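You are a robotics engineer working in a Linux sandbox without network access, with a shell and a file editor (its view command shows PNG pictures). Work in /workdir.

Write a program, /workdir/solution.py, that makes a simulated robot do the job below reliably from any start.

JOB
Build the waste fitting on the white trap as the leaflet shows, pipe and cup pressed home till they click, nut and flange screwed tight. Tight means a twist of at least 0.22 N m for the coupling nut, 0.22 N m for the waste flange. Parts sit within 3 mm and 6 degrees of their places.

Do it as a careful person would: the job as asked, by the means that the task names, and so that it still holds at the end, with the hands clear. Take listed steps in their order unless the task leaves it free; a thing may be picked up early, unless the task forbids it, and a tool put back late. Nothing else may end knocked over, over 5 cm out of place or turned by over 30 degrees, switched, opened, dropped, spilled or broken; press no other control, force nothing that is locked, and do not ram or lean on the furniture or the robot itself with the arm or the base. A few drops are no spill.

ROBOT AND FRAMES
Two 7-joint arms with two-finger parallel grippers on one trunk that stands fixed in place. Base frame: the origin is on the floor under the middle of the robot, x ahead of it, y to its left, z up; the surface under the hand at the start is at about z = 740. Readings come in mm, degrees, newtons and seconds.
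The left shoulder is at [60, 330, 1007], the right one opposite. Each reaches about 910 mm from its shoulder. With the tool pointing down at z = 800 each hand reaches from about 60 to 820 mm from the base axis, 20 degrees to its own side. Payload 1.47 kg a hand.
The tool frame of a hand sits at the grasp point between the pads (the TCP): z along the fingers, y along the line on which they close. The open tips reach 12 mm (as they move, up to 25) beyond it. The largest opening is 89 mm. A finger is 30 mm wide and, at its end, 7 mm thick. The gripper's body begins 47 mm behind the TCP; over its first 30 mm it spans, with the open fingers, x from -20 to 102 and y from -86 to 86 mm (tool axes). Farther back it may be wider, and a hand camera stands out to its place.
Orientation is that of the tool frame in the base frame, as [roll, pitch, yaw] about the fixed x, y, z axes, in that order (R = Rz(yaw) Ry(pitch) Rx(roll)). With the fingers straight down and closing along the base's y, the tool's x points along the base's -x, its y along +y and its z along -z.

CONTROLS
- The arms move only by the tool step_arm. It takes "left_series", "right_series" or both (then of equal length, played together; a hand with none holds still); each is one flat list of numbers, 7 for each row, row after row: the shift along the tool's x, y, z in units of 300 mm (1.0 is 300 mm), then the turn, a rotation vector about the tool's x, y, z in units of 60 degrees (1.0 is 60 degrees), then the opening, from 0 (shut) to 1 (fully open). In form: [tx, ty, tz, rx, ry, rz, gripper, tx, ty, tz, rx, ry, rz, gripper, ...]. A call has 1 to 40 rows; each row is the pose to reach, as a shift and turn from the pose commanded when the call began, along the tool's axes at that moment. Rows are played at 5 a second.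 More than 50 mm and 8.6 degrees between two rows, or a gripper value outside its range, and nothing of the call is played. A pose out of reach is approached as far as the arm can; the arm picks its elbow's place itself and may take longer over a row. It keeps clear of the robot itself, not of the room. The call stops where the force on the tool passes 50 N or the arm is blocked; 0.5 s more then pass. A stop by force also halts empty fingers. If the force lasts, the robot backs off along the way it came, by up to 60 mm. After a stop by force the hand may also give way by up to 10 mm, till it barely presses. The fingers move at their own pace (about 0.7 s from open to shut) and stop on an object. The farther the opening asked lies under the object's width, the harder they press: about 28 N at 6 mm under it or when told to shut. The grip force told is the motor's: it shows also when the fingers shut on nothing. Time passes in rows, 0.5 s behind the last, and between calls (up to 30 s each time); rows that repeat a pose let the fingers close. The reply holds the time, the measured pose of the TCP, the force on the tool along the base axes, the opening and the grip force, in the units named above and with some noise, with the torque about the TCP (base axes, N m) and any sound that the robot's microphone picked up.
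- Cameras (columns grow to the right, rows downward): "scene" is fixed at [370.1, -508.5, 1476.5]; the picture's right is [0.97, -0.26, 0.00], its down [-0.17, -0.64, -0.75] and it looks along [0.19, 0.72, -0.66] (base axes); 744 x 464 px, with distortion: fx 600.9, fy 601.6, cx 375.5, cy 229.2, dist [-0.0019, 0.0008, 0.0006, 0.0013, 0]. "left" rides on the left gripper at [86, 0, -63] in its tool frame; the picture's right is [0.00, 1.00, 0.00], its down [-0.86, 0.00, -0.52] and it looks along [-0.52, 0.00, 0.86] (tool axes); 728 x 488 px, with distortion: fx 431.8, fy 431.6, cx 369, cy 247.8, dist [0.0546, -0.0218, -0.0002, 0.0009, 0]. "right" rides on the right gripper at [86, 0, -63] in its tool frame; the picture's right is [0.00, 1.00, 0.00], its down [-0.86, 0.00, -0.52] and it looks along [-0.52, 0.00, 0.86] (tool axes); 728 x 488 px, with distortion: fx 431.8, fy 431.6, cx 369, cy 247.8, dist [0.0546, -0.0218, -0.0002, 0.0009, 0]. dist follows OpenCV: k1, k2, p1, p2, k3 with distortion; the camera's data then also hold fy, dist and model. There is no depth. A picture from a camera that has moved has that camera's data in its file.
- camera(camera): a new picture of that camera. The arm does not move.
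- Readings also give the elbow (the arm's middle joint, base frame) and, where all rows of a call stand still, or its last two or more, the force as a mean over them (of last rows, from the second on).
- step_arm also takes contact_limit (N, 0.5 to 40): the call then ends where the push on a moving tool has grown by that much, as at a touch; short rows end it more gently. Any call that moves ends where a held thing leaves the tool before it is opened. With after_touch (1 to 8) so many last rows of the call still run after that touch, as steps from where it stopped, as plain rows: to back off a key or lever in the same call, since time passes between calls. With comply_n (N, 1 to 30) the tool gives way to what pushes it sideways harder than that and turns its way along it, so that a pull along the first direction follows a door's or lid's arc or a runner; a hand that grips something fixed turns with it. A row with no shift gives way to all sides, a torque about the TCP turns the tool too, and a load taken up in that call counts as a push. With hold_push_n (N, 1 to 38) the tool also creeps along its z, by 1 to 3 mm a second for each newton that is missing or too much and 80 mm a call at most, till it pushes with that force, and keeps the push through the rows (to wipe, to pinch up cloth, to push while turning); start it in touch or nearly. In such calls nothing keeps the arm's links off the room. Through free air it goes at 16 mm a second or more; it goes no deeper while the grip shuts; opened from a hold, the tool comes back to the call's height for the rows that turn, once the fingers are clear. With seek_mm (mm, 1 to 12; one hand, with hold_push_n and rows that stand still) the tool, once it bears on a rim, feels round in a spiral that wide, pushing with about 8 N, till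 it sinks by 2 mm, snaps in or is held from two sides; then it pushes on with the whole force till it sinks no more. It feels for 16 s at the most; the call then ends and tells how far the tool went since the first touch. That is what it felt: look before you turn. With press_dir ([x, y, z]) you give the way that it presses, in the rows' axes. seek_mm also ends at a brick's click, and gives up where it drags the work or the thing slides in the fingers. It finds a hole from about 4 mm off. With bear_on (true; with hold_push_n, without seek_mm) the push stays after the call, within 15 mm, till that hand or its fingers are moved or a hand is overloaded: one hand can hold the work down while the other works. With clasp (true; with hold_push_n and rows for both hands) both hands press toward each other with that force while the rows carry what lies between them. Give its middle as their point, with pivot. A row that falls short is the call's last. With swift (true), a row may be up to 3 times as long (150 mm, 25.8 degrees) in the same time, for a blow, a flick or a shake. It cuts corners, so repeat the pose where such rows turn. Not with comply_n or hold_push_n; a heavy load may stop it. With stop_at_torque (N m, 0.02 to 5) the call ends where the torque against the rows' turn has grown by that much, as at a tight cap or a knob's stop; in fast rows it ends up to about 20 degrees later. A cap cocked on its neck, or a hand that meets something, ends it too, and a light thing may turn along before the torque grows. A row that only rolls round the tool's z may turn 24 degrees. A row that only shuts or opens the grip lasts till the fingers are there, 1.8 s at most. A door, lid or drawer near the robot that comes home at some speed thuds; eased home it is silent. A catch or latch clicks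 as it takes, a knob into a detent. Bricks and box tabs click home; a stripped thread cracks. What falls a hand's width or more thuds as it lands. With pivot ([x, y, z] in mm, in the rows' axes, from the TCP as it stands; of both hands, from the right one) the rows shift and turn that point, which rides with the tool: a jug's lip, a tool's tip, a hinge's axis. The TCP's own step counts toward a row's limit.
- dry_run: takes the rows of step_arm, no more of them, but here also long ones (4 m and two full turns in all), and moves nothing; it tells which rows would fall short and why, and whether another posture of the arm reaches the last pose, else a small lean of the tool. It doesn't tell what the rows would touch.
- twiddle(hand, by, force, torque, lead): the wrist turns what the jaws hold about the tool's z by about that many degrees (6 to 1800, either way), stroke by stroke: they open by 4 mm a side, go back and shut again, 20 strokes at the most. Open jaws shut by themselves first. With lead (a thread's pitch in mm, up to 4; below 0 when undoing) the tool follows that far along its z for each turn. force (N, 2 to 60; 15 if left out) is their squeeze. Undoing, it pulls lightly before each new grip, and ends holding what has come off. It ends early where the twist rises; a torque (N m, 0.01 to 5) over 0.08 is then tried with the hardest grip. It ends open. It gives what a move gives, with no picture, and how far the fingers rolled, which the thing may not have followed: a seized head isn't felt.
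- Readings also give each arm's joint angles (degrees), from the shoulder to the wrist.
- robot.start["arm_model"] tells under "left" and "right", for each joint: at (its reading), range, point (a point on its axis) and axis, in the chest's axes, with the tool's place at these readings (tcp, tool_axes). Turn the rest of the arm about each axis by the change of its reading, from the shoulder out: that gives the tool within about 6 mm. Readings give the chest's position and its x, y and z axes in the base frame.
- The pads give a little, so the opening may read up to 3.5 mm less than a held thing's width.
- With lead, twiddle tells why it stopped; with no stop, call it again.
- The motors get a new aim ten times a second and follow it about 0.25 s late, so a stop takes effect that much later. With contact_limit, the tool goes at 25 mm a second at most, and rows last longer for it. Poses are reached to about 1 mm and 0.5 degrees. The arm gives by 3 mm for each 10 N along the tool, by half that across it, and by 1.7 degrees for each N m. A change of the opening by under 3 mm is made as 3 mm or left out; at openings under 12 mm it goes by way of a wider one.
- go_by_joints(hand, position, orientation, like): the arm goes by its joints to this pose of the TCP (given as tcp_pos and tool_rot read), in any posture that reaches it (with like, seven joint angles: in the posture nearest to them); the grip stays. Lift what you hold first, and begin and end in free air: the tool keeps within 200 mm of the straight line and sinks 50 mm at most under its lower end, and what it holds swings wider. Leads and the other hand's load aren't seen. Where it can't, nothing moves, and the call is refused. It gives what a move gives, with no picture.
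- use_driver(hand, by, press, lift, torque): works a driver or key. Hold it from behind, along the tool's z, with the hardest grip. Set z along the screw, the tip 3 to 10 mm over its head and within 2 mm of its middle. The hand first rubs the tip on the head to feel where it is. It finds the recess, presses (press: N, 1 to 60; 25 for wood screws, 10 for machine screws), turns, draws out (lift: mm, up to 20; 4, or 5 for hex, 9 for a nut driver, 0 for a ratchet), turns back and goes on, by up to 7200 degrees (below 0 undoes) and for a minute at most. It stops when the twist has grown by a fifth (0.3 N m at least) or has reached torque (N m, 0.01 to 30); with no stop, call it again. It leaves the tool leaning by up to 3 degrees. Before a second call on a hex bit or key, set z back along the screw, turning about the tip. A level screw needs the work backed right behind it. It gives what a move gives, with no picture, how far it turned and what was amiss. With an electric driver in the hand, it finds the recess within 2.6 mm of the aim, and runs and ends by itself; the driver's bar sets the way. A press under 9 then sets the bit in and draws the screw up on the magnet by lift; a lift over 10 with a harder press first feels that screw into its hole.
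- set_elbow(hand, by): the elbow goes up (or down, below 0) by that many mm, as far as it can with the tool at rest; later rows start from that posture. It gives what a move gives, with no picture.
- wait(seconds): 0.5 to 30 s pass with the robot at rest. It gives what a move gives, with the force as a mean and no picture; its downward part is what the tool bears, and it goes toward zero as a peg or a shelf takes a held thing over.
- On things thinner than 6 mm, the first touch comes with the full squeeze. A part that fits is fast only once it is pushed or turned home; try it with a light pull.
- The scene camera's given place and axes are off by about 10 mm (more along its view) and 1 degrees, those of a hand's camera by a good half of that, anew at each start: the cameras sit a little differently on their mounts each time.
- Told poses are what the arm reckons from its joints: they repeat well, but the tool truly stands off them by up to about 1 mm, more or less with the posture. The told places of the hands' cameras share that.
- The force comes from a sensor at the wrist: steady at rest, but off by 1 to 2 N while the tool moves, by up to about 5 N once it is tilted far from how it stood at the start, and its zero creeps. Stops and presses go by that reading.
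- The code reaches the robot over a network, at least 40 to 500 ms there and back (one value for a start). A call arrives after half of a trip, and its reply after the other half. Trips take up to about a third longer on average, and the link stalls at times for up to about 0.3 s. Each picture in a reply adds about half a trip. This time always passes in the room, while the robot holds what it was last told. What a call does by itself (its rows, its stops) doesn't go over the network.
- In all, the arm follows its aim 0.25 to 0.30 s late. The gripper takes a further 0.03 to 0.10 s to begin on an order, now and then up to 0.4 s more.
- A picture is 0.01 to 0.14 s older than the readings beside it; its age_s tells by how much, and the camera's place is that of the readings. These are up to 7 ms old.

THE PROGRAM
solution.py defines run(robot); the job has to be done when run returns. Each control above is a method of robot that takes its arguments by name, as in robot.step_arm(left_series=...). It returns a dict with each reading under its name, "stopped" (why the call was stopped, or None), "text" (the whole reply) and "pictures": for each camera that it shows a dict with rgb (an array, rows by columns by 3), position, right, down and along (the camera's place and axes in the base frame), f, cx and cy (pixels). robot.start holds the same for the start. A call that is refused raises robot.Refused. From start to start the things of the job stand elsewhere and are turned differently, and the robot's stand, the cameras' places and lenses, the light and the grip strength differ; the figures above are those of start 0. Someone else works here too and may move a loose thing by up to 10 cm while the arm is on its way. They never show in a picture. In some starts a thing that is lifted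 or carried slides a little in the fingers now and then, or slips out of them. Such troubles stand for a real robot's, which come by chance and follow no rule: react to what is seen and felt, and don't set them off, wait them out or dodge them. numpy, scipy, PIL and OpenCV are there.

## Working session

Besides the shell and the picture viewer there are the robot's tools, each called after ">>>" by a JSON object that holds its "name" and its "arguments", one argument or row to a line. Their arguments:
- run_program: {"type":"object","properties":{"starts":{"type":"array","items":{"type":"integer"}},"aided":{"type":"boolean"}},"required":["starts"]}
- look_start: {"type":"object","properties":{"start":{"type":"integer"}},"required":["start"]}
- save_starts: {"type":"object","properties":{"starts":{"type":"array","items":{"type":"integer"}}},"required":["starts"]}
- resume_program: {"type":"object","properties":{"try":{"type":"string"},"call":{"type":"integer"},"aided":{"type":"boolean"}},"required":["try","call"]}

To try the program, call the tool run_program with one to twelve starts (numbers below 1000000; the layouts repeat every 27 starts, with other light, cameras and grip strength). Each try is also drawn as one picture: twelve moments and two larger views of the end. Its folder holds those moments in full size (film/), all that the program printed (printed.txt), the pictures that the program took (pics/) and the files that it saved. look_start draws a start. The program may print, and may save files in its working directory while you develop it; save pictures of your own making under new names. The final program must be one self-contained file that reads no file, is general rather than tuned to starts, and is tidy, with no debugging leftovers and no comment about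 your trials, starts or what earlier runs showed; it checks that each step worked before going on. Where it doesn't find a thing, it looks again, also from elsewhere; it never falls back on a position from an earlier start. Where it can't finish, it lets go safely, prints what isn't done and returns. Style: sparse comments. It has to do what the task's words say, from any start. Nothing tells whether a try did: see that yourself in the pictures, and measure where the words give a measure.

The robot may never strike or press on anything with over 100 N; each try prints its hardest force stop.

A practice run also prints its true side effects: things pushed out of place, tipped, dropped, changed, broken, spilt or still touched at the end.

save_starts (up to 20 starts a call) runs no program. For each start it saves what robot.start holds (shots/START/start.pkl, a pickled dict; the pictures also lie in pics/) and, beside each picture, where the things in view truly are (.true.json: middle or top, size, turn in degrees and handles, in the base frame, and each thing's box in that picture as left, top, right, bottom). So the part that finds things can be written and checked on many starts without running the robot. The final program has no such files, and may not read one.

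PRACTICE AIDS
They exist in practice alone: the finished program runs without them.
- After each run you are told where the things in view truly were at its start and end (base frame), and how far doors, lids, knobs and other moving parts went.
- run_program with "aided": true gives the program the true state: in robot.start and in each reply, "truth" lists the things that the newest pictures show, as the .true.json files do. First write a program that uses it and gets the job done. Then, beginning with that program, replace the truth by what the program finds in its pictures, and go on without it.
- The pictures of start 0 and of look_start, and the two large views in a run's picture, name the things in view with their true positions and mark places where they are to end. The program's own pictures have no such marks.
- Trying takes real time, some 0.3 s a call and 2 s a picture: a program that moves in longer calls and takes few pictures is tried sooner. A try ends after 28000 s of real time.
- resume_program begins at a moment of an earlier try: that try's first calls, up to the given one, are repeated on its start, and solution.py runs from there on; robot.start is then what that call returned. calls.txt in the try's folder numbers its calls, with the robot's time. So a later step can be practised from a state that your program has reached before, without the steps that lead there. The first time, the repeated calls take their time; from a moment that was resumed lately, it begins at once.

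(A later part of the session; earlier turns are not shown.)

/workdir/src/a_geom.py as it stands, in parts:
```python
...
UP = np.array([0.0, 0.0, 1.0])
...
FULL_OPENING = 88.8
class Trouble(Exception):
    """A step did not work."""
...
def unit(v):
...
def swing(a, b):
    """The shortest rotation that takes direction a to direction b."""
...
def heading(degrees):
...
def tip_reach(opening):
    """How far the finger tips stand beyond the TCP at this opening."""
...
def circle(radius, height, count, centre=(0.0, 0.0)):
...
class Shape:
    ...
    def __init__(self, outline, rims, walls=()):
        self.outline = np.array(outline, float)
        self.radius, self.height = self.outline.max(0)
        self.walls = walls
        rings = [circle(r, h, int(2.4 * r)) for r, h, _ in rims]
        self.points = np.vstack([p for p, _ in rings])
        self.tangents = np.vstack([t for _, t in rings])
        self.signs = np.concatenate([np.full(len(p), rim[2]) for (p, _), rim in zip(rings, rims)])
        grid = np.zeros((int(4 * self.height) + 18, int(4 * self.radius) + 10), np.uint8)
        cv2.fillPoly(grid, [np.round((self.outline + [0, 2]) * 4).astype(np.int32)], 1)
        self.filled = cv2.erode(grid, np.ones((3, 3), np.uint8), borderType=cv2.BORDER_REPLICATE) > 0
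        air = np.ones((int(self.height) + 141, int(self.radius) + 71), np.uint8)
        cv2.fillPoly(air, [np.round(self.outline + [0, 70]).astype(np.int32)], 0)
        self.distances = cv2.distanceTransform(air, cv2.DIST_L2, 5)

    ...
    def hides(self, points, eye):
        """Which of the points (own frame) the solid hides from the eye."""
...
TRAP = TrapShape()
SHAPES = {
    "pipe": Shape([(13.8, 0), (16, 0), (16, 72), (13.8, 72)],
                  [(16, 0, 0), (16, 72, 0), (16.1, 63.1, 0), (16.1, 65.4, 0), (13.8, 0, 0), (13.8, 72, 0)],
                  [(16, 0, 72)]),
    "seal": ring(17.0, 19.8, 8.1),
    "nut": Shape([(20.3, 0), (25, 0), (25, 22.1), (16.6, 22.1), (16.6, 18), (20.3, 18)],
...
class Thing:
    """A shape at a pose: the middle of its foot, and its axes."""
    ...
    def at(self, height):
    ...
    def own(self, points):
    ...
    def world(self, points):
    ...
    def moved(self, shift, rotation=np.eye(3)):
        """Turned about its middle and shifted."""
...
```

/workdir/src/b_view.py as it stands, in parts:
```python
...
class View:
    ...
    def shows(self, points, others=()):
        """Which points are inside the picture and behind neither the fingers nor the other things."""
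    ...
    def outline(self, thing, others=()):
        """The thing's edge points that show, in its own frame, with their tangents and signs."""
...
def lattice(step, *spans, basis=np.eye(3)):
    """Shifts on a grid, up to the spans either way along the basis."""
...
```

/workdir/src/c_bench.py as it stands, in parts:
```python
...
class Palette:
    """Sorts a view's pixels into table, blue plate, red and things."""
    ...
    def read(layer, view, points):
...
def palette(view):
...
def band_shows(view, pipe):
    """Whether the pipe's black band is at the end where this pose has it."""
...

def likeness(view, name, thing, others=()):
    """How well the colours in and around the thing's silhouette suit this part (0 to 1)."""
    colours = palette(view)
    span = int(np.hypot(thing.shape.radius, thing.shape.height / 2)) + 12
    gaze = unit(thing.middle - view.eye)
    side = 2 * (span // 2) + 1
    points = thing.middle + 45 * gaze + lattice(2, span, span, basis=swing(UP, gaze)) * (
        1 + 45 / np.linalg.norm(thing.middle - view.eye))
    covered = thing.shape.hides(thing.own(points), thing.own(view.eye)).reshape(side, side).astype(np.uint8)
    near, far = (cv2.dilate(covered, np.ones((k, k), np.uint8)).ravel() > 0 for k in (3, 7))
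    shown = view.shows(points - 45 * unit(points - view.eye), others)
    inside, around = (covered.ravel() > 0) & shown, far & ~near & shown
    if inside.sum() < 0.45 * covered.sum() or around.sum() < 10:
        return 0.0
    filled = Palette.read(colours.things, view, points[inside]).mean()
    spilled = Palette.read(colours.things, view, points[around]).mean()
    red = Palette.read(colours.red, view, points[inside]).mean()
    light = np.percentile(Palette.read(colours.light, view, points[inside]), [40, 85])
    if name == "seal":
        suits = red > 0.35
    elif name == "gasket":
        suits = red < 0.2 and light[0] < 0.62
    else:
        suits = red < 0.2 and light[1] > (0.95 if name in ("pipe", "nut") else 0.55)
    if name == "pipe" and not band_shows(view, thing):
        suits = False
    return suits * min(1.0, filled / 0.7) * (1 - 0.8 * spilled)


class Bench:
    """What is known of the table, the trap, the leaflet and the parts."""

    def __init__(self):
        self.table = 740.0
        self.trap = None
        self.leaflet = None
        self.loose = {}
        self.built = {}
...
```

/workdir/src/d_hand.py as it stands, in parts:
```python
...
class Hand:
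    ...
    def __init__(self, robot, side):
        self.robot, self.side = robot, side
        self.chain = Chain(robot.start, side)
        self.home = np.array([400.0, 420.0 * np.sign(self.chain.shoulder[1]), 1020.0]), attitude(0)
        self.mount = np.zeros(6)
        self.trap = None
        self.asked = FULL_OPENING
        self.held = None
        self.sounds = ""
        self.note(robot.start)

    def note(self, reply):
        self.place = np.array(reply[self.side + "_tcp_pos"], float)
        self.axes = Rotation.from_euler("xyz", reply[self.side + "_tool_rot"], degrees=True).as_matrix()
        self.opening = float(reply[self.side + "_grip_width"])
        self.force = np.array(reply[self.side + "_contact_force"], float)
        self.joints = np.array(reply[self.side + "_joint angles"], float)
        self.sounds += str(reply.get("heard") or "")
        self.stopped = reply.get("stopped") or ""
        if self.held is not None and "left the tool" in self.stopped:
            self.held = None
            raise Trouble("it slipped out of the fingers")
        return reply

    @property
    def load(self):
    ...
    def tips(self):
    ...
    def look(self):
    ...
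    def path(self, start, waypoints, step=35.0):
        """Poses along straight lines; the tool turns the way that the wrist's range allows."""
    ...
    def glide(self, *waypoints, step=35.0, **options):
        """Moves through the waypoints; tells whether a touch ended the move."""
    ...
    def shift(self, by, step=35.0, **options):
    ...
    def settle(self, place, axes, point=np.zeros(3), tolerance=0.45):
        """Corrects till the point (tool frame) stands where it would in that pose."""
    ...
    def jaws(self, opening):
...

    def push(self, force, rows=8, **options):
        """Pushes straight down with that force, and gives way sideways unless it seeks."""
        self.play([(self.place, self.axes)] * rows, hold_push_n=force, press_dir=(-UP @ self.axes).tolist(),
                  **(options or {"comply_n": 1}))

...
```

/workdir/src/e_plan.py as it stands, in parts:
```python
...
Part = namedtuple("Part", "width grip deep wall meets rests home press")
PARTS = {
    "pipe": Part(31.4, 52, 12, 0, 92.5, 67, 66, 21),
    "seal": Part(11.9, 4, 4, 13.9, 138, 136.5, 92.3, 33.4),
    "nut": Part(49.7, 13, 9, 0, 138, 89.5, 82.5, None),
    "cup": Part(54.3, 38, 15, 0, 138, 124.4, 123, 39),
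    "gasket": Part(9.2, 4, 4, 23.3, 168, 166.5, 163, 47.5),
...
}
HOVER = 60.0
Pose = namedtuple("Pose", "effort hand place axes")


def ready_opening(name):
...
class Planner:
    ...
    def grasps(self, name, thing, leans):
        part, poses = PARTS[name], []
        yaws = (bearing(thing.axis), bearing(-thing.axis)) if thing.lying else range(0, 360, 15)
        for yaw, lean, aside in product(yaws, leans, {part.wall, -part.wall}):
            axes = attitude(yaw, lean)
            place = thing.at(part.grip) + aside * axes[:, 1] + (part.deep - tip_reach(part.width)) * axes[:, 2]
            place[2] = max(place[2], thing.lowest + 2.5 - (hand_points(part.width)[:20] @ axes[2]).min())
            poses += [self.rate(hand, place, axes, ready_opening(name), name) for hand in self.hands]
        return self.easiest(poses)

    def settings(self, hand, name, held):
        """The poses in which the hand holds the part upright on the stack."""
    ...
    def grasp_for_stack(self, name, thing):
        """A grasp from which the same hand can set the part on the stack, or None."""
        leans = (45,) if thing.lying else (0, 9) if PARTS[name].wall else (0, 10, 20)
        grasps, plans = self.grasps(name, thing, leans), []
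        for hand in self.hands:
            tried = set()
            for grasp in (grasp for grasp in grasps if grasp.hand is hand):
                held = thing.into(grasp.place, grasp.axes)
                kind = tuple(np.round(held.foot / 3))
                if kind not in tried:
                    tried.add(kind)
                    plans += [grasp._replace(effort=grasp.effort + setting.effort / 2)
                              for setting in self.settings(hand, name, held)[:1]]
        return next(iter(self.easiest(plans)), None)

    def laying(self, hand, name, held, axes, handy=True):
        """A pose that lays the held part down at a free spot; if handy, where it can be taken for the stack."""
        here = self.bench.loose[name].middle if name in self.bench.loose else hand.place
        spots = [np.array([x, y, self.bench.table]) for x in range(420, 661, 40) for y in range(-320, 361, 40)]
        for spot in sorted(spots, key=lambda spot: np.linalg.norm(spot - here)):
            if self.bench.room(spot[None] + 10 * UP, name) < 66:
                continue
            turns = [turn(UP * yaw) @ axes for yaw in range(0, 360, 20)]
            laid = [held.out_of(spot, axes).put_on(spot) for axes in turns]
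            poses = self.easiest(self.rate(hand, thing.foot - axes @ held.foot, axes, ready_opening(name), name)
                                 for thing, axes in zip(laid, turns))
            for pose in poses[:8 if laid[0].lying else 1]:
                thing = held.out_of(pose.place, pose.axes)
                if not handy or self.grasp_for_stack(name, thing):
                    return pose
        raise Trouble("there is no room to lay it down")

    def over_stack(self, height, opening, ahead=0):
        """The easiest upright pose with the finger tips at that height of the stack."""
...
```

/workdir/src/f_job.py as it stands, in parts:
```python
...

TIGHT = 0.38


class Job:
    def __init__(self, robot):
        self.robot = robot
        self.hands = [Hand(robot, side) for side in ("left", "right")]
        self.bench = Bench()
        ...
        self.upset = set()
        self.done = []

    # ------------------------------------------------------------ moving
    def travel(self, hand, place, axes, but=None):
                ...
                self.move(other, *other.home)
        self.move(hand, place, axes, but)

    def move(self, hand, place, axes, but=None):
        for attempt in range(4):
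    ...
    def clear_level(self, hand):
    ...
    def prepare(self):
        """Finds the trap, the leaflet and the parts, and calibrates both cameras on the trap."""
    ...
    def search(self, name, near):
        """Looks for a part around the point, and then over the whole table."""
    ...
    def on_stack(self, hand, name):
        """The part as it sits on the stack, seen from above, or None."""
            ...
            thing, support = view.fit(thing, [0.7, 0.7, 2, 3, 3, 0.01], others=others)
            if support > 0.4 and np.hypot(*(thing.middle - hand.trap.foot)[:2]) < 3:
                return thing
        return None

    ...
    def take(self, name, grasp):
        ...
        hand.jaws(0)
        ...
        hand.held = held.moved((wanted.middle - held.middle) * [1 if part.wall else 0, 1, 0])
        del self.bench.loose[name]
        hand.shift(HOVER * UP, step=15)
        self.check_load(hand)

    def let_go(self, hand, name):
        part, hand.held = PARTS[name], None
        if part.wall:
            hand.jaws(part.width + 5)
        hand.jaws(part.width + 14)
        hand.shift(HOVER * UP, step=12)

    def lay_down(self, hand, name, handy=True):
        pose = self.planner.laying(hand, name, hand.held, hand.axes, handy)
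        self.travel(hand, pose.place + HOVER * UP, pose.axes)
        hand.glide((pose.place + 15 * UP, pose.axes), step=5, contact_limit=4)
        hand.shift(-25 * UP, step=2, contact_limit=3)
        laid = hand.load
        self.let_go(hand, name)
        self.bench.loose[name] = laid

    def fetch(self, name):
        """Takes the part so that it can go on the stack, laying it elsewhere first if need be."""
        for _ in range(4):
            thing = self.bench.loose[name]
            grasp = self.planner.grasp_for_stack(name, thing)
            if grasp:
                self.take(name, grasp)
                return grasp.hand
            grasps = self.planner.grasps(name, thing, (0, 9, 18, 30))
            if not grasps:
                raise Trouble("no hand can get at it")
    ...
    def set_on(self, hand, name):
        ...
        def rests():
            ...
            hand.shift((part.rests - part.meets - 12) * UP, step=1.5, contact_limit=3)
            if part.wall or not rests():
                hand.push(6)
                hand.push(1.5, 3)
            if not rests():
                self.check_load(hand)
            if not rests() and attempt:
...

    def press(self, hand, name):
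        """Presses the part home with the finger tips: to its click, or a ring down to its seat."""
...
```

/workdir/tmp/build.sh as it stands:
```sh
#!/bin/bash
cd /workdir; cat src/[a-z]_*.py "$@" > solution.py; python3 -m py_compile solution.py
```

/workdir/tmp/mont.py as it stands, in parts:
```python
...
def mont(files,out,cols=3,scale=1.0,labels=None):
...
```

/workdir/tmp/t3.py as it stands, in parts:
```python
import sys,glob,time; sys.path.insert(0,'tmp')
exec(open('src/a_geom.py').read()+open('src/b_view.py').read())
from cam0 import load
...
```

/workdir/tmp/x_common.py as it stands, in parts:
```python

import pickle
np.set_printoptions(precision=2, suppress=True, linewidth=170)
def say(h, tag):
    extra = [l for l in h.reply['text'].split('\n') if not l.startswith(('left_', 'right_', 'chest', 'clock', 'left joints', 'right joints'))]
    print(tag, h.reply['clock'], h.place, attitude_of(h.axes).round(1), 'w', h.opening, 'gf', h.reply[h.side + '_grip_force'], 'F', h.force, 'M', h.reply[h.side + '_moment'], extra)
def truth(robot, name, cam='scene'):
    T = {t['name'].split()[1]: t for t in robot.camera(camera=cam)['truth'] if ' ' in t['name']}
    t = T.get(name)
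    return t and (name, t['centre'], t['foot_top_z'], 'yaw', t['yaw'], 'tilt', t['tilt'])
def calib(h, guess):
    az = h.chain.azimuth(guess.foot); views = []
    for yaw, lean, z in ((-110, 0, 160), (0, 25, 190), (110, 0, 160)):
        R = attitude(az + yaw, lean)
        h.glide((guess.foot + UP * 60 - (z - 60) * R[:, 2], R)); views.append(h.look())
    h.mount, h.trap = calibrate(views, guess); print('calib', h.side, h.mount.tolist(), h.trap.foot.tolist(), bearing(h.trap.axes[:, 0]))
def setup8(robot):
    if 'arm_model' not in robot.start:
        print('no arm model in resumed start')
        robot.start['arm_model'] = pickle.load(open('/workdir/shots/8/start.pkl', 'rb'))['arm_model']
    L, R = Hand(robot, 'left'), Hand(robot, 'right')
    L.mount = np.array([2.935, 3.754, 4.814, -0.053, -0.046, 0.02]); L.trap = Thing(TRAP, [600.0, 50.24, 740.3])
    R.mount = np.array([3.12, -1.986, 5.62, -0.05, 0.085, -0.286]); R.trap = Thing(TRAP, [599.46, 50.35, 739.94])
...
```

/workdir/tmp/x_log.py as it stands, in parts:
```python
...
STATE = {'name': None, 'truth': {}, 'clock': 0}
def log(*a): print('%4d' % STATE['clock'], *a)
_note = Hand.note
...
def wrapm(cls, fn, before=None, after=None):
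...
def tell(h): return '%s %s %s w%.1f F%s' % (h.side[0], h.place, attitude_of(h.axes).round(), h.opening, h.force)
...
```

```bash
cd /workdir
python3 - <<'EOF'
p='src/d_hand.py'; s=open(p).read()
s=s.replace('''        self.held = None
        self.sounds = ""
        self.note(robot.start)''','''        self.held = self.taken = None
        self.sounds = ""
        self.note(robot.start)''')
s=s.replace('''        if self.held is not None and "left the tool" in self.stopped:
            self.held = None
            raise Trouble("it slipped out of the fingers")
        return reply
''','''        if self.held is not None and self.opening < 4:
            self.held = None
            raise Trouble("it slipped out of the fingers")
        return reply
''')
open(p,'w').write(s)

p='src/c_bench.py'; s=open(p).read()
old=s[s.index("def likeness("):s.index("class Bench:")]
new='''def colour_suits(view, name, thing, points):
    """Whether the picture has this part's colour at the points."""
    colours = palette(view)
    red = Palette.read(colours.red, view, points).mean()
    light = np.percentile(Palette.read(colours.light, view, points), [40, 85])
    if name == "seal":
        return red > 0.35
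    if name == "gasket":
        return red < 0.2 and light[0] < 0.62
    if name == "pipe" and not band_shows(view, thing):
        return False
    return red < 0.2 and light[1] > (0.95 if name in ("pipe", "nut") else 0.55)


def likeness(view, name, thing, others=()):
    """How well the colours in and around the thing's silhouette suit this part (0 to 1)."""
    span = int(np.hypot(thing.shape.radius, thing.shape.height / 2)) + 12
    gaze = unit(thing.middle - view.eye)
    side = 2 * (span // 2) + 1
    points = thing.middle + 45 * gaze + lattice(2, span, span, basis=swing(UP, gaze)) * (
        1 + 45 / np.linalg.norm(thing.middle - view.eye))
    covered = thing.shape.hides(thing.own(points), thing.own(view.eye)).reshape(side, side).astype(np.uint8)
    near, far = (cv2.dilate(covered, np.ones((k, k), np.uint8)).ravel() > 0 for k in (3, 7))
    shown = view.shows(points - 45 * unit(points - view.eye), others)
    inside, around = points[(covered.ravel() > 0) & shown], points[far & ~near & shown]
    if len(inside) < 0.45 * covered.sum() or len(around) < 10 or not colour_suits(view, name, thing, inside):
        return 0.0
    filled, spilled = (Palette.read(palette(view).things, view, where).mean() for where in (inside, around))
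    return min(1.0, filled / 0.7) * (1 - 0.8 * spilled)


'''
s=s.replace(old,new)
open(p,'w').write(s)

p='src/a_geom.py'; s=open(p).read()
s=s.replace('''        self.walls = walls
''','''        self.walls = walls
        self.top = circle(self.outline[self.outline[:, 1] > self.height - 1.5, 0].mean(), self.height, 40)[0]
''')
open(p,'w').write(s)

p='src/e_plan.py'; s=open(p).read()
s=s.replace('''                if not handy or self.grasp_for_stack(name, thing):
''','''                if not handy or all(self.grasp_for_stack(name, thing.moved(6 * heading(a))) for a in (0, 120, 240)):
''')
open(p,'w').write(s)

p='src/f_job.py'; s=open(p).read()
s=s.replace('''            if support > 0.4 and np.hypot(*(thing.middle - hand.trap.foot)[:2]) < 3:
                return thing''','''            centred = np.hypot(*(thing.middle - hand.trap.foot)[:2]) < 3
            if support > 0.45 and centred and colour_suits(view, name, thing, thing.world(thing.shape.top)):
                return thing''')
s=s.replace('''        del self.bench.loose[name]
''','''        hand.taken = hand.axes
        del self.bench.loose[name]
''')
old=s[s.index("    def let_go("):s.index("    def fetch(")]
new='''    def let_go(self, hand, name):
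        """A ring wedges on the finger inside it: it is pressed down while the jaws open by steps."""
        part = PARTS[name]
        if part.wall:
            hand.push(9)
        held, hand.held = hand.held, None
        for wider in (3.2, 6.4, 9.6, 14) if part.wall else (14,):
            hand.jaws(part.width + wider)
        hand.shift(20 * UP, step=4)
        if part.wall:
            hand.jaws(0)
            if hand.opening > part.width - 2:
                hand.held = held
                raise Trouble("it sticks to the finger")
        hand.shift((HOVER - 20) * UP)

    def lay_down(self, hand, name, handy=True):
        pose = self.planner.laying(hand, name, hand.held, hand.taken, handy)
        self.travel(hand, pose.place + HOVER * UP, pose.axes)
        hand.glide((pose.place + 15 * UP, pose.axes), step=5, contact_limit=4)
        hand.shift(-25 * UP, step=2, contact_limit=3)
        laid = hand.load
        self.let_go(hand, name)
        self.bench.loose[name] = laid

'''
s=s.replace(old,new)
s=s.replace('''            if part.wall or not rests():
                hand.push(6)''','''            if not rests():
                hand.push(6)''')
old=s[s.index("    def press("):]
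new='''    def press(self, hand, name, height):
        """Presses the part home with the finger tips: to its click, or a ring down to its seat."""
        part, top = PARTS[name], SHAPES[name].height
        poses = self.planner.over_stack(part.rests + top + 6, part.press)
        pose = next((pose for pose in poses if pose.hand is hand), poses[0])
        hand = pose.hand
        hand.asked = part.press
        self.travel(hand, pose.place + 15 * UP, pose.axes)
        hand.settle(pose.place, pose.axes)
        hand.shift((height - part.rests - 11) * UP, step=1.5, contact_limit=3)

        def home():
            if part.wall:
                return hand.tips[2] - hand.trap.foot[2] < part.home + top + 1.2
            return any("snap" in listener.sounds for listener in self.hands)

        for force in (12, 20, 28, 35, 38, 38):
            before = np.inf
            while before - hand.tips[2] > 0.7 and (part.wall or not home()):
                before = hand.tips[2]
                hand.push(force)
            if home() or hand.opening > part.press + 5:
                break
        done = home()
        hand.push(1.5, 5)
        hand.asked = part.press + 8
        hand.shift((hand.trap.at(part.rests + top + 25) - hand.tips) * UP, step=10)
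        if not done:
            raise Trouble("it does not go home")

    def screw(self, hand, name, height):
        part = PARTS[name]
        poses = self.planner.over_stack(height + part.grip - part.deep + 1, part.width, 65)
        pose = next((pose for pose in poses if pose.hand is hand), poses[0])
        hand = pose.hand
        hand.asked = ready_opening(name)
        self.travel(hand, pose.place + HOVER * UP, pose.axes)
        if hand.glide((pose.place, pose.axes), step=5, contact_limit=5):
            raise Trouble("something is in the way of the fingers")
        hand.settle(pose.place, pose.axes)
        hand.note(self.robot.twiddle(hand=hand.side, by=1440, force=20, torque=TIGHT, lead=2.0))
        tight = "rose to the torque" in hand.stopped
        hand.asked = max(hand.opening, ready_opening(name))
        hand.shift(HOVER * UP, step=12)
        if not tight:
            raise Trouble("it does not get tight")

    # ------------------------------------------------------------ the steps

    @property
    def holder(self):
        return next((hand for hand in self.hands if hand.held is not None), None)

    def fit(self, name):
        """Brings the part home from wherever it is now."""
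        part = PARTS[name]
        if self.holder or name in self.bench.loose:
            self.set_on(self.holder or self.fetch(name), name)
        seen = self.on_stack(self.active, name)
        if seen is None:
            raise Trouble("it does not sit on the stack")
        if name != "plug":
            (self.press if part.press else self.screw)(self.active, name, seen.foot[2] - self.active.trap.foot[2])
            seen = self.on_stack(self.active, name)
        if seen is None or abs(seen.foot[2] - self.active.trap.foot[2] - part.home) > 2.5:
            raise Trouble("it is not seated")
        self.bench.built[name] = Thing(SHAPES[name], self.bench.trap.at(part.home))

    def recover(self, name, regrasp):
        """Lifts the hand clear and finds out where the part is."""
        hand = self.active
        spot = self.bench.loose[name].middle if name in self.bench.loose else hand.tips
        if hand.held is None and hand.asked == 0:
            hand.jaws(ready_opening(name))
        if hand.place[2] < self.clear_level(hand):
            hand.shift(HOVER / 2 * UP, step=8)
        if hand.held is not None:
            if regrasp or not self.planner.settings(hand, name, hand.held):
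                self.lay_down(hand, name)
                self.search(name, self.bench.loose[name].middle)
        elif name in self.bench.loose or self.on_stack(hand, name) is None:
            self.search(name, spot)

    def complete(self, name):
        """Fits the part, with new attempts after any trouble; tells whether it is home."""
        for hand in self.hands:
            hand.sounds = ""
        for attempt in range(ATTEMPTS):
            try:
                if attempt:
                    self.recover(name, attempt % 2 == 0)
                elif name not in self.bench.loose:
                    self.search(name, None)
                self.fit(name)
                return True
            except (Trouble, self.robot.Refused) as trouble:
                print(f"{name}: {trouble}")
                if name not in self.bench.loose:
                    self.upset.add(name)
        return False

    def withdraw(self):
        for hand in self.hands:
            hand.asked = FULL_OPENING
            if not hand.near(*hand.home):
                self.move(hand, *hand.home)


def run(robot):
    job = Job(robot)
    name = None
    try:
        job.prepare()
        for name in PARTS:
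            if not job.complete(name):
                break
        if job.holder:
            job.lay_down(job.holder, name, handy=False)
        job.withdraw()
    except (Trouble, robot.Refused) as trouble:
        print(f"stopped: {trouble}")
    left = [name for name in PARTS if name not in job.bench.built]
    print("not fitted: " + ", ".join(left) if left else "the waste fitting is built")
'''
s=s.replace(old,new)
s=s.replace("TIGHT = 0.38\n","TIGHT = 0.38\nATTEMPTS = 7\n")
s=s.replace("        self.done = []\n","        self.active = self.hands[0]\n")
s=s.replace('''        self.move(hand, place, axes, but)

    def move''','''        self.active = hand
        self.move(hand, place, axes, but)

    def move''')
open(p,'w').write(s)

p='tmp/x_log.py'; s=open(p).read()
s=s.replace("def log(*a): print('%4d' % STATE['clock'], *a)","""import builtins
LOGF = open('log.txt', 'w')
def log(*a): builtins.print('%4d' % STATE['clock'], *a, file=LOGF, flush=True)
def print(*a): log('!!', *a); builtins.print('%d' % STATE['clock'], *a)""")
open(p,'w').write(s)
EOF
tmp/build.sh tmp/x_log.py
```

```text
(no output)
```

>>> {"name": "run_program", "arguments": {
  "starts": [0,1,2,3,4,5],
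  "aided": true
}}

```text
start 0: the program ran to its end; ended at 463 s after 261 calls; force stops 0; side effects: none; picture: runs/035_start0/film.png
truly, at the start (base frame, mm): pipe seal middle [405.0, 234.0, 744.0], turned -121.0 degrees; waste gasket middle [699.0, -19.0, 744.0], turned 45.0 degrees; basin plug middle [619.0, -109.0, 755.0], turned -152.0 degrees; tail pipe middle [612.0, 256.0, 756.0], turned 157.0 degrees; coupling nut middle [715.0, 392.0, 751.0], turned -138.0 degrees; waste cup middle [523.0, -57.0, 762.0], turned 139.0 degrees; waste flange middle [496.0, 97.0, 754.0], turned -131.0 degrees
truly, at the end (base frame, mm): pipe seal middle [599.0, 99.0, 876.0], turned -131.0 degrees; waste gasket middle [699.0, -19.0, 744.0], turned 45.0 degrees; basin plug middle [619.0, -109.0, 755.0], turned -152.0 degrees; tail pipe middle [600.0, 100.0, 842.0], turned 59.0 degrees; coupling nut middle [715.0, 392.0, 751.0], turned -138.0 degrees; waste cup middle [523.0, -57.0, 762.0], turned 139.0 degrees; waste flange middle [496.0, 97.0, 754.0], turned -131.0 degrees
207 seal: it does not sit on the stack
270 seal: it is no longer where it was
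288 seal: no hand can get at it
349 seal: it is no longer where it was
367 seal: no hand can get at it
384 seal: no hand can get at it
463 seal: it is not to be found
463 not fitted: seal, nut, cup, gasket, flange, plug

start 1: the program ran to its end; ended at 648 s after 318 calls; force stops 0; side effects: none; picture: runs/035_start1/film.png
truly, at the start (base frame, mm): pipe seal middle [470.0, 196.0, 744.0], turned -40.0 degrees; waste gasket middle [766.0, 97.0, 744.0], turned 134.0 degrees; basin plug middle [656.0, -135.0, 755.0], turned -79.0 degrees; tail pipe middle [711.0, 269.0, 756.0], turned 3.0 degrees; coupling nut middle [573.0, -83.0, 751.0], turned -146.0 degrees; waste cup middle [482.0, 90.0, 762.0], turned 125.0 degrees; waste flange middle [642.0, -266.0, 754.0], turned -38.0 degrees
truly, at the end (base frame, mm): pipe seal middle [649.0, 46.0, 876.0], turned -49.0 degrees; waste gasket middle [766.0, 97.0, 744.0], turned 134.0 degrees; basin plug middle [656.0, -135.0, 755.0], turned -79.0 degrees; tail pipe middle [650.0, 50.0, 842.0], turned -121.0 degrees; coupling nut middle [573.0, -83.0, 751.0], turned -146.0 degrees; waste cup middle [482.0, 90.0, 762.0], turned 125.0 degrees; waste flange middle [642.0, -266.0, 754.0], turned -38.0 degrees
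210 seal: it does not sit on the stack
233 seal: no hand can get at it
313 seal: no hand can get at it
421 seal: it is no longer where it was
441 seal: no hand can get at it
524 seal: no hand can get at it
642 seal: it is no longer where it was
648 not fitted: seal, nut, cup, gasket, flange, plug

start 2: the program ran to its end; ended at 732 s after 379 calls; force stops 0; side effects: none; picture: runs/035_start2/film.png
truly, at the start (base frame, mm): pipe seal middle [701.0, 50.0, 744.0], turned -72.0 degrees; waste gasket middle [708.0, -374.0, 744.0], turned 71.0 degrees; basin plug middle [492.0, -305.0, 755.0], turned 12.0 degrees; tail pipe middle [661.0, 204.0, 756.0], turned -95.0 degrees; coupling nut middle [580.0, 91.0, 751.0], turned -126.0 degrees; waste cup middle [424.0, -49.0, 762.0], turned 36.0 degrees; waste flange middle [468.0, -154.0, 754.0], turned -161.0 degrees
truly, at the end (base frame, mm): waste gasket middle [600.0, -50.0, 908.0], turned 96.0 degrees; basin plug middle [600.0, -50.0, 916.0], turned 39.0 degrees; tail pipe middle [600.0, -50.0, 842.0], turned 105.0 degrees; coupling nut middle [600.0, -50.0, 833.0], turned -150.0 degrees; waste cup middle [600.0, -50.0, 886.0], turned 43.0 degrees; waste flange middle [600.0, -50.0, 906.0], turned -170.0 degrees
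292 seal: it is not seated
732 the waste fitting is built

start 3: the program ran to its end; ended at 964 s after 482 calls; force stops 0; side effects: wa seal on the floor; picture: runs/035_start3/film.png
truly, at the start (base frame, mm): pipe seal middle [567.0, 204.0, 744.0], turned -78.0 degrees; waste gasket middle [456.0, 156.0, 744.0], turned -104.0 degrees; basin plug middle [471.0, -227.0, 755.0], turned 19.0 degrees; tail pipe middle [740.0, 253.0, 756.0], turned -152.0 degrees; coupling nut middle [482.0, 2.0, 751.0], turned 27.0 degrees; waste cup middle [703.0, -38.0, 762.0], turned -126.0 degrees; waste flange middle [676.0, -137.0, 754.0], turned 118.0 degrees
truly, at the end (base frame, mm): waste gasket middle [456.0, 156.0, 744.0], turned -104.0 degrees; basin plug middle [471.0, -227.0, 755.0], turned 19.0 degrees; tail pipe middle [600.0, 50.0, 842.0], turned -105.0 degrees; coupling nut middle [482.0, 2.0, 751.0], turned 27.0 degrees; waste cup middle [703.0, -38.0, 762.0], turned -126.0 degrees; waste flange middle [676.0, -137.0, 754.0], turned 118.0 degrees
320 seal: it does not go home
415 seal: it is not to be found
521 seal: it is not to be found
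634 seal: it is not to be found
746 seal: it is not to be found
851 seal: it is not to be found
964 seal: it is not to be found
964 not fitted: seal, nut, cup, gasket, flange, plug

start 4: the program ran to its end; ended at 379 s after 205 calls; force stops 0; side effects: wa seal is still touched; picture: runs/035_start4/film.png
truly, at the start (base frame, mm): pipe seal middle [575.0, 217.0, 744.0], turned -130.0 degrees; waste gasket middle [514.0, -177.0, 744.0], turned 122.0 degrees; basin plug middle [716.0, -178.0, 755.0], turned -174.0 degrees; tail pipe middle [589.0, 125.0, 756.0], turned 127.0 degrees; coupling nut middle [716.0, 96.0, 751.0], turned -170.0 degrees; waste cup middle [611.0, -172.0, 762.0], turned -142.0 degrees; waste flange middle [705.0, -384.0, 754.0], turned 136.0 degrees
truly, at the end (base frame, mm): pipe seal middle [460.0, -80.0, 757.0], turned -170.0 degrees; waste gasket middle [514.0, -177.0, 744.0], turned 122.0 degrees; basin plug middle [716.0, -178.0, 755.0], turned -174.0 degrees; tail pipe middle [600.0, -50.0, 842.0], turned 59.0 degrees; coupling nut middle [716.0, 96.0, 751.0], turned -170.0 degrees; waste cup middle [611.0, -172.0, 762.0], turned -142.0 degrees; waste flange middle [705.0, -384.0, 754.0], turned 136.0 degrees; leaflet middle [903.0, -97.0, 873.0], turned -91.0 degrees
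199 seal: it sticks to the finger
225 seal: it sticks to the finger
251 seal: it sticks to the finger
277 seal: it sticks to the finger
303 seal: it sticks to the finger
333 seal: it sticks to the finger
360 seal: it sticks to the finger
379 stopped: it sticks to the finger
379 not fitted: seal, nut, cup, gasket, flange, plug

start 5: the program ran to its end; ended at 634 s after 329 calls; force stops 0; side effects: none; picture: runs/035_start5/film.png
truly, at the start (base frame, mm): pipe seal middle [529.0, 21.0, 744.0], turned -159.0 degrees; waste gasket middle [589.0, -108.0, 744.0], turned -75.0 degrees; basin plug middle [693.0, -213.0, 755.0], turned 36.0 degrees; tail pipe middle [539.0, 245.0, 756.0], turned 52.0 degrees; coupling nut middle [747.0, 205.0, 751.0], turned -152.0 degrees; waste cup middle [666.0, 229.0, 762.0], turned -79.0 degrees; waste flange middle [499.0, 105.0, 754.0], turned 140.0 degrees
truly, at the end (base frame, mm): waste gasket middle [650.0, 50.0, 908.0], turned -56.0 degrees; basin plug middle [650.0, 50.0, 916.0], turned 49.0 degrees; tail pipe middle [650.0, 50.0, 842.0], turned 136.0 degrees; coupling nut middle [650.0, 50.0, 833.0], turned -157.0 degrees; waste cup middle [650.0, 50.0, 886.0], turned -89.0 degrees; waste flange middle [650.0, 50.0, 906.0], turned 130.0 degrees
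215 seal: it is not seated
634 the waste fitting is built
```

```bash
cd /workdir; for s in 0 1 2 3 4 5; do echo "--- $s"; awk '/== seal/{f=1} /== nut/{f=0} f' runs/035_start$s/log.txt | cut -c1-130 | grep -v ' load ' | head -$([ $s -le 1 ] && echo 7 || ([ $s = 4 ] && echo 9 || echo 24)); done
```

```text
--- 0
 169 == seal
 169 take left [404.6 245.  767.6] [-15.  -0.   0.] effort 6
 191   let go l [607.  112.5 904.7] [-29.   1.   0.] w11.5 F[-0.1  0.2  0. ] [  0.1  -0.1 137.1]
 193   push 9  tips [  7.7  11.8 138.2] w 11.5 [ 0.3 -0.5  7.3]
 207   stack None 0.56 
 207 !! seal: it does not sit on the stack
 215   stack None 0.34 
--- 1
 166 == seal
 166 take left [475.  209.2 766.1] [-15.  -0.   0.] effort 5
 192   let go l [654.5  63.7 903.4] [-19.   1.  -0.] w11.6 F[0.5 0.1 0. ] [ -0.    0.6 136.6]
 194   push 9  tips [  5.1  13.5 138.7] w 11.6 [-0.8  1.   9.1]
 210   stack None 0.46 
 210 !! seal: it does not sit on the stack
 219   stack None 0.45 
--- 2
 209 == seal
 209 take left [689.4  58.  767. ] [60. -0.  0.] effort 10
 240   let go l [608.8 -38.4 903.6] [-38.   1.  -0.] w11.5 F[ 0.7  0.  -0.5] [  0.3  -0.3 136.5]
 242   push 9  tips [  9.1  10.5 138.3] w 11.5 [ 1.4 -0.8  7.4]
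 254   stack [ -0.3  -0.4 135.1] 0.89 err [ 0.6  1.3 -1.6] tilt 2/2
 265   push 12  tips [  1.3   0.5 136. ] w 34.1 [0.8 0.4 7.9]
 267   push 12  tips [  0.3   1.1 129. ] w 35.5 [-1.8  1.5  9.9]
 269   push 12  tips [  0.5   1.1 128.5] w 35.3 [-0.3  1.3 11.8]
 271   push 20  tips [  0.7   1.3 127.8] w 35.5 [ 0.2  1.7 19.6]
 274   push 28  tips [  0.7   1.1 126.1] w 36.5 [ 1.9 -0.6 25.7]
 276   push 28  tips [  0.3   1.  118.9] w 36.7 [ 1.6 -0.9 21.3]
 278   push 28  tips [  0.2   0.8 106.2] w 37.9 [ 2.9 -2.3 20.8]
 281   push 28  tips [  0.1   0.2 101.7] w 38.9 [ 1.8 -1.5 26.1]
 283   push 28  tips [ -0.2   0.2 100.9] w 39.1 [ 0.8 -1.1 27.3]
 285   push 28  tips [ -0.4  -0.  100.1] w 39.6 [ 0.7 -1.3 26.8]
 287   push 28  tips [-0.2 -0.2 99.7] w 40.1 [ 0.5 -0.9 28. ]
 292   stack [ 1.2 -0.9 96.9] 0.56 err [ 1.2 -0.1 -1.8] tilt 1/11
 292 !! seal: it is not seated
 296   stack [ 1.1 -0.8 97.2] 0.56 err [ 1.1 -0.1 -1.5] tilt 1/11
 296 == seal
 297   stack [ 1.2 -0.7 97. ] 0.56 err [ 1.2  0.1 -1.6] tilt 1/11
 310   push 12  tips [  1.3  -1.  101.4] w 34.3 [-0.7  1.4 10.6]
 312   push 12  tips [  0.8  -0.7 100.3] w 32.4 [ 0.1  0.4 12. ]
 314   push 12  tips [  0.9  -0.7 100.3] w 32.4 [ 0.2  0.  11.5]
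--- 3
 237 == seal
 237 take left [563.4 190.4 767. ] [-15.  -0.   0.] effort 5
 265   let go l [593.3  37.4 903.5] [-31.   0.   0.] w12.0 F[-0.1  0.1  0.4] [  0.3   0.1 136.8]
 267   push 9  tips [ -6.5 -12.2 138.2] w 12.0 [ 0.9 -0.4  7.4]
 285   stack [ -1.3   1.6 128.7] 0.45 err [-0.3 -1.8 -3.1] tilt 2/28
 301   push 12  tips [ -0.5   4.3 124.9] w 39.2 [ 0.7  4.1 -0.2]
 303   push 12  tips [  1.3   3.8 122.5] w 39.2 [-0.1  0.4 10.8]
 306   push 12  tips [  0.9   3.4 118.4] w 38.1 [ 0.4  0.2 10. ]
 308   push 12  tips [  1.    3.8 115.6] w 38.9 [-0.9  1.8 10.7]
 311   push 12  tips [  0.7   4.4 112.7] w 38.9 [ 0.3  0.6 11. ]
 313   push 12  tips [  0.7   4.3 110.4] w 39.2 [-2.3  0.7 12.2]
 316   push 12  tips [  0.6   4.3 110.2] w 39.2 [-1.4  1.1 13. ]
 320   >> ['heard: thud']
 320 !! seal: it does not go home
 324   >> ['heard: thud, thud']
 329   stack None 0.49 
 333 loose gasket(455,156) nut(481,2) cup(702,-37) flange(676,-136) plug(469,-227)
 343 loose gasket(455,156) flange(676,-137) nut(481,2) cup(702,-38) plug(469,-227)
 380 loose gasket(454,155) cup(702,-37) flange(675,-137) nut(481,2) plug(471,-227)
 415 loose gasket(454,155) cup(702,-37) flange(676,-136) nut(481,2) plug(470,-227)
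 415 !! seal: it is not to be found
 422   repose [ 28. -31. -35. 131. -18.  76.   2.]
 432   stack None 0.5 
 437 loose gasket(454,155) cup(702,-37) flange(676,-136) nut(481,2) plug(470,-227)
--- 4
 156 == seal
 156 take left [570.6 203.9 766.5] [-15.  -0.   0.] effort 6
 186   let go l [591.5 -61.7 903.7] [-34.   1.  -0.] w11.5 F[-0.6  0.3  0.8] [ -0.3  -0.1 136.8]
 189   push 9  tips [ -7.5 -12.1 138.5] w 11.5 [-1.2  1.3  8.6]
 199 !! seal: it sticks to the finger
 200 == seal
 213   let go l [593.1 -62.9 903.7] [-29.   1.   0.] w11.5 F[-0.7  0.3  0.4] [  0.4  -0.3 136.9]
 215   push 9  tips [ -6.  -12.9 138.5] w 11.5 [0.  0.1 7.8]
 225 !! seal: it sticks to the finger
--- 5
 149 == seal
 149 take left [521.4   7.4 767.3] [-30.  -0.   0.] effort 6
 175   let go l [643.8  38.1 903.7] [-30.   1.   0.] w11.5 F[ 0.5 -0.3  0.5] [  0.2   0.1 136.9]
 177   push 9  tips [ -5.8 -12.  138.1] w 11.5 [ 1.  -0.6  7.9]
 188   stack [  0.1   0.9 135.4] 0.85 err [-0.8  0.1  0.7] tilt 5/6
 196   push 12  tips [  0.4  -1.  138.3] w 31.7 [-0.5 -0.8 10.1]
 198   push 12  tips [  0.2  -1.  136.3] w 31.7 [-1.2 -0.4 11.5]
 201   push 12  tips [  0.2  -0.9 136.4] w 31.7 [ 0.8 -1.2 11. ]
 203   push 20  tips [  0.3  -0.8 136.2] w 32.0 [-1.2 -0.1 20.1]
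 206   >> ['stopped in row 8 (left hand): the held thing left the tool']
 206   push 28  tips [ -2.5   1.2 119.1] w 31.7 [ 0.1 -0.8  0. ]
 208   push 28  tips [ -0.5   0.4 100. ] w 31.7 [-7.5  3.4 24.8]
 211   push 28  tips [-0.5  0.4 99.9] w 31.7 [-0.4 -0.5 28.2]
 215   stack [-0.4  0.  89.6] 0.62 err [-1.5 -0.2 -2.1] tilt 1/0
 215 !! seal: it is not seated
 219   stack [ 0.5 -0.3 92.3] 0.67 err [-0.5 -0.5  0.6] tilt 1/0
 219 == seal
 221   stack [ 0.1  0.1 91.3] 0.72 err [-1.  -0.2 -0.3] tilt 1/0
 235   push 12  tips [  0.8   0.2 100.1] w 33.9 [ 0.7 -0.4 11.3]
 240   stack [ 0.6 -0.4 92.8] 0.7 err [-0.5 -0.6  1.2] tilt 1/0
```

```bash
cd /workdir && cat > tmp/at.py <<'EOF'
"""at.py out cols x0,y0,x1,y1 scale run:time ...  montage of the pictures taken nearest to these times"""
import sys,glob,cv2; sys.path.insert(0,'/workdir/tmp')
from mont import mont
def pic(run,t):
    d=glob.glob('/workdir/runs/'+run)[0]
    fs=[f for f in sorted(glob.glob(d+'/pics/*.png')) if not f.split('/')[-1].startswith('000')]
    calls=[float(l.split()[1]) for l in open(d+'/calls.txt') if 'camera' in l]
    calls=calls[-len(fs):] if len(calls)>len(fs) else calls
    k=min(range(len(calls)),key=lambda k:abs(calls[k]-t)); return fs[k],calls[k]
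if __name__=='__main__':
    x0,y0,x1,y1=map(int,sys.argv[3].split(',')); ims=[];lab=[]
    for a in sys.argv[5:]:
        r,t=a.split(':'); f,tt=pic(r,float(t)); ims.append(cv2.imread(f)[y0:y1,x0:x1]); lab.append('%s %.0f %s'%(r[-6:],tt,f.split('/')[-1][:5]))
    mont(ims,sys.argv[1],int(sys.argv[2]),float(sys.argv[4]),lab)
EOF
python3 tmp/at.py tmp/m.png 4 230,130,510,420 1.5 035_start0:203 035_start0:207 035_start1:206 035_start1:210 035_start3:281 035_start3:285 035_start2:254 035_start2:292 035_start4:183 035_start4:201 035_start5:188 035_start5:215
```

```text
(no output)
```

View /workdir/tmp/m.png

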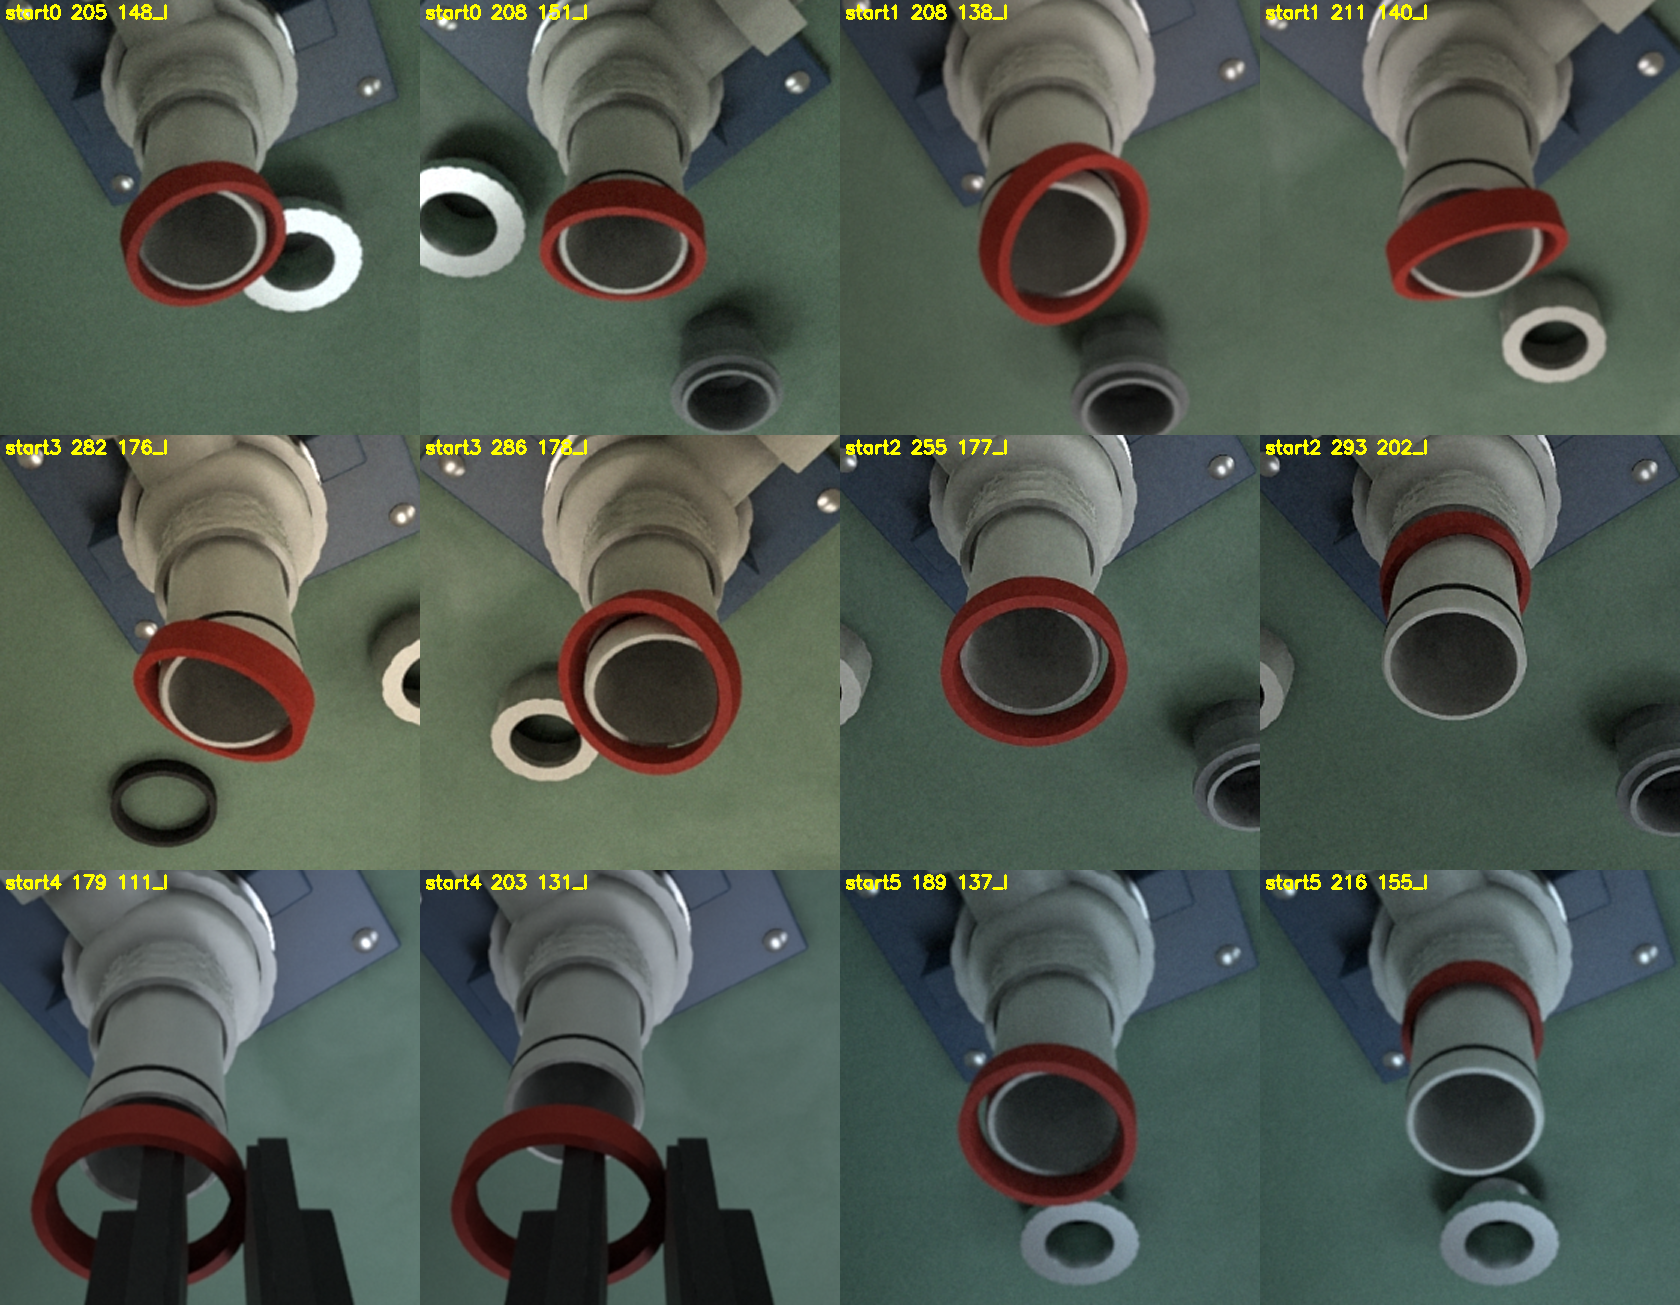

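```bash
cd /workdir && cp -r src tmp/src_035
python3 - <<'EOF'
p='src/e_plan.py'; s=open(p).read()
s=s.replace('''"seal": Part(11.9, 4, 4, 13.9, 138, 136.5, 92.3, 33.4),''','''"seal": Part(3.5, 4, 4, 18.0, 138, 136.5, 92.3, 33.8),''')
s=s.replace('''            place[2] = max(place[2], thing.lowest''','''            if name == "seal":
                place = thing.middle + aside * axes[:, 1] - axes @ [-14, 0, tip_reach(part.width)] - 10 * UP
            place[2] = max(place[2], thing.lowest''')
s=s.replace("leans = (45,) if thing.lying else","leans = (45,) if thing.lying else (SEAL_LEAN,) if name == 'seal' else")
s=s.replace("HOVER = 60.0\n","HOVER = 60.0\nSEAL_LEAN = 40\n")
open(p,'w').write(s)

p='src/d_hand.py'; s=open(p).read()
s=s.replace("if self.held is not None and self.opening < 4:","if self.held is not None and self.opening < 0.6:")
s=s.replace('''    def push(self''','''    def gauge(self, opening):
        """Sets the jaws closely; they stop most exactly after a short way."""
        self.jaws(opening + 5)
        self.jaws(opening)
        for _ in range(3):
            if abs(self.opening - opening) > 0.45:
                corrected = self.asked + 0.7 * (opening - self.opening)
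                self.jaws(opening + 5)
                self.jaws(corrected)

    def push(self''')
open(p,'w').write(s)

p='tmp/x_log.py'; s=open(p).read()
s+='''
import pickle
def _dump(j, n):
    T = lambda t: t and (t.foot, t.axes)
    pickle.dump(dict(mount=[h.mount for h in j.hands], traps=[T(h.trap) for h in j.hands], trap=T(j.bench.trap), table=j.bench.table, leaflet=j.bench.leaflet,
                     loose={k: T(t) for k, t in j.bench.loose.items()}, built={k: T(t) for k, t in j.bench.built.items()}, active=j.hands.index(j.active)), open('state_%s.pkl' % n, 'wb'))
    log('state', n, 'after call', STATE['calls'])
wrapm(Job, 'complete', _dump)
def restore(robot, path):
    d = pickle.load(open(path, 'rb')); j = Job(robot)
    for h, m, t in zip(j.hands, d['mount'], d['traps']): h.mount, h.trap = m, Thing(TRAP, *t)
    j.bench.trap, j.bench.table, j.bench.leaflet = Thing(TRAP, *d['trap']), d['table'], d['leaflet']
    j.bench.loose = {k: Thing(SHAPES[k], *t) for k, t in d['loose'].items()}
    j.bench.built = {k: Thing(SHAPES[k], *t) for k, t in d['built'].items()}
    j.active = j.hands[d['active']]
    return j
STATE['calls'] = 0
def _count(*a, **k): STATE['calls'] += 1
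wrapm(Hand, 'look', _count)
wrapm(Hand, 'note', lambda h, r: r is not h.robot.start and _count())
'''
open(p,'w').write(s)
EOF
cat > tmp/x4.py <<'EOF'

def run(robot):
    job = Job(robot); job.prepare(); job.complete('pipe'); _dump(job, 'seal'); STATE['name'] = 'seal'
    def tr(h):
        h.look(); t = STATE['truth'].get('seal'); return t and (np.array(t['centre']) - h.trap.foot, t['tilt'])
    h = job.fetch('seal')
    print('held', h.opening, tr(h))
    def let_go(hand, name):
        print('rest', tell(hand), tr(hand)); hand.push(9); print('pushed', tell(hand), tr(hand))
        hand.held = None
        hand.jaws(12); print('open', tell(hand), tr(hand)); hand.shift(30 * UP, step=6); print('up', tr(hand))
    job.let_go = let_go
    job.set_on(h, 'seal')
EOF
tmp/build.sh tmp/x_log.py tmp/x4.py
```

```text
(no output)
```

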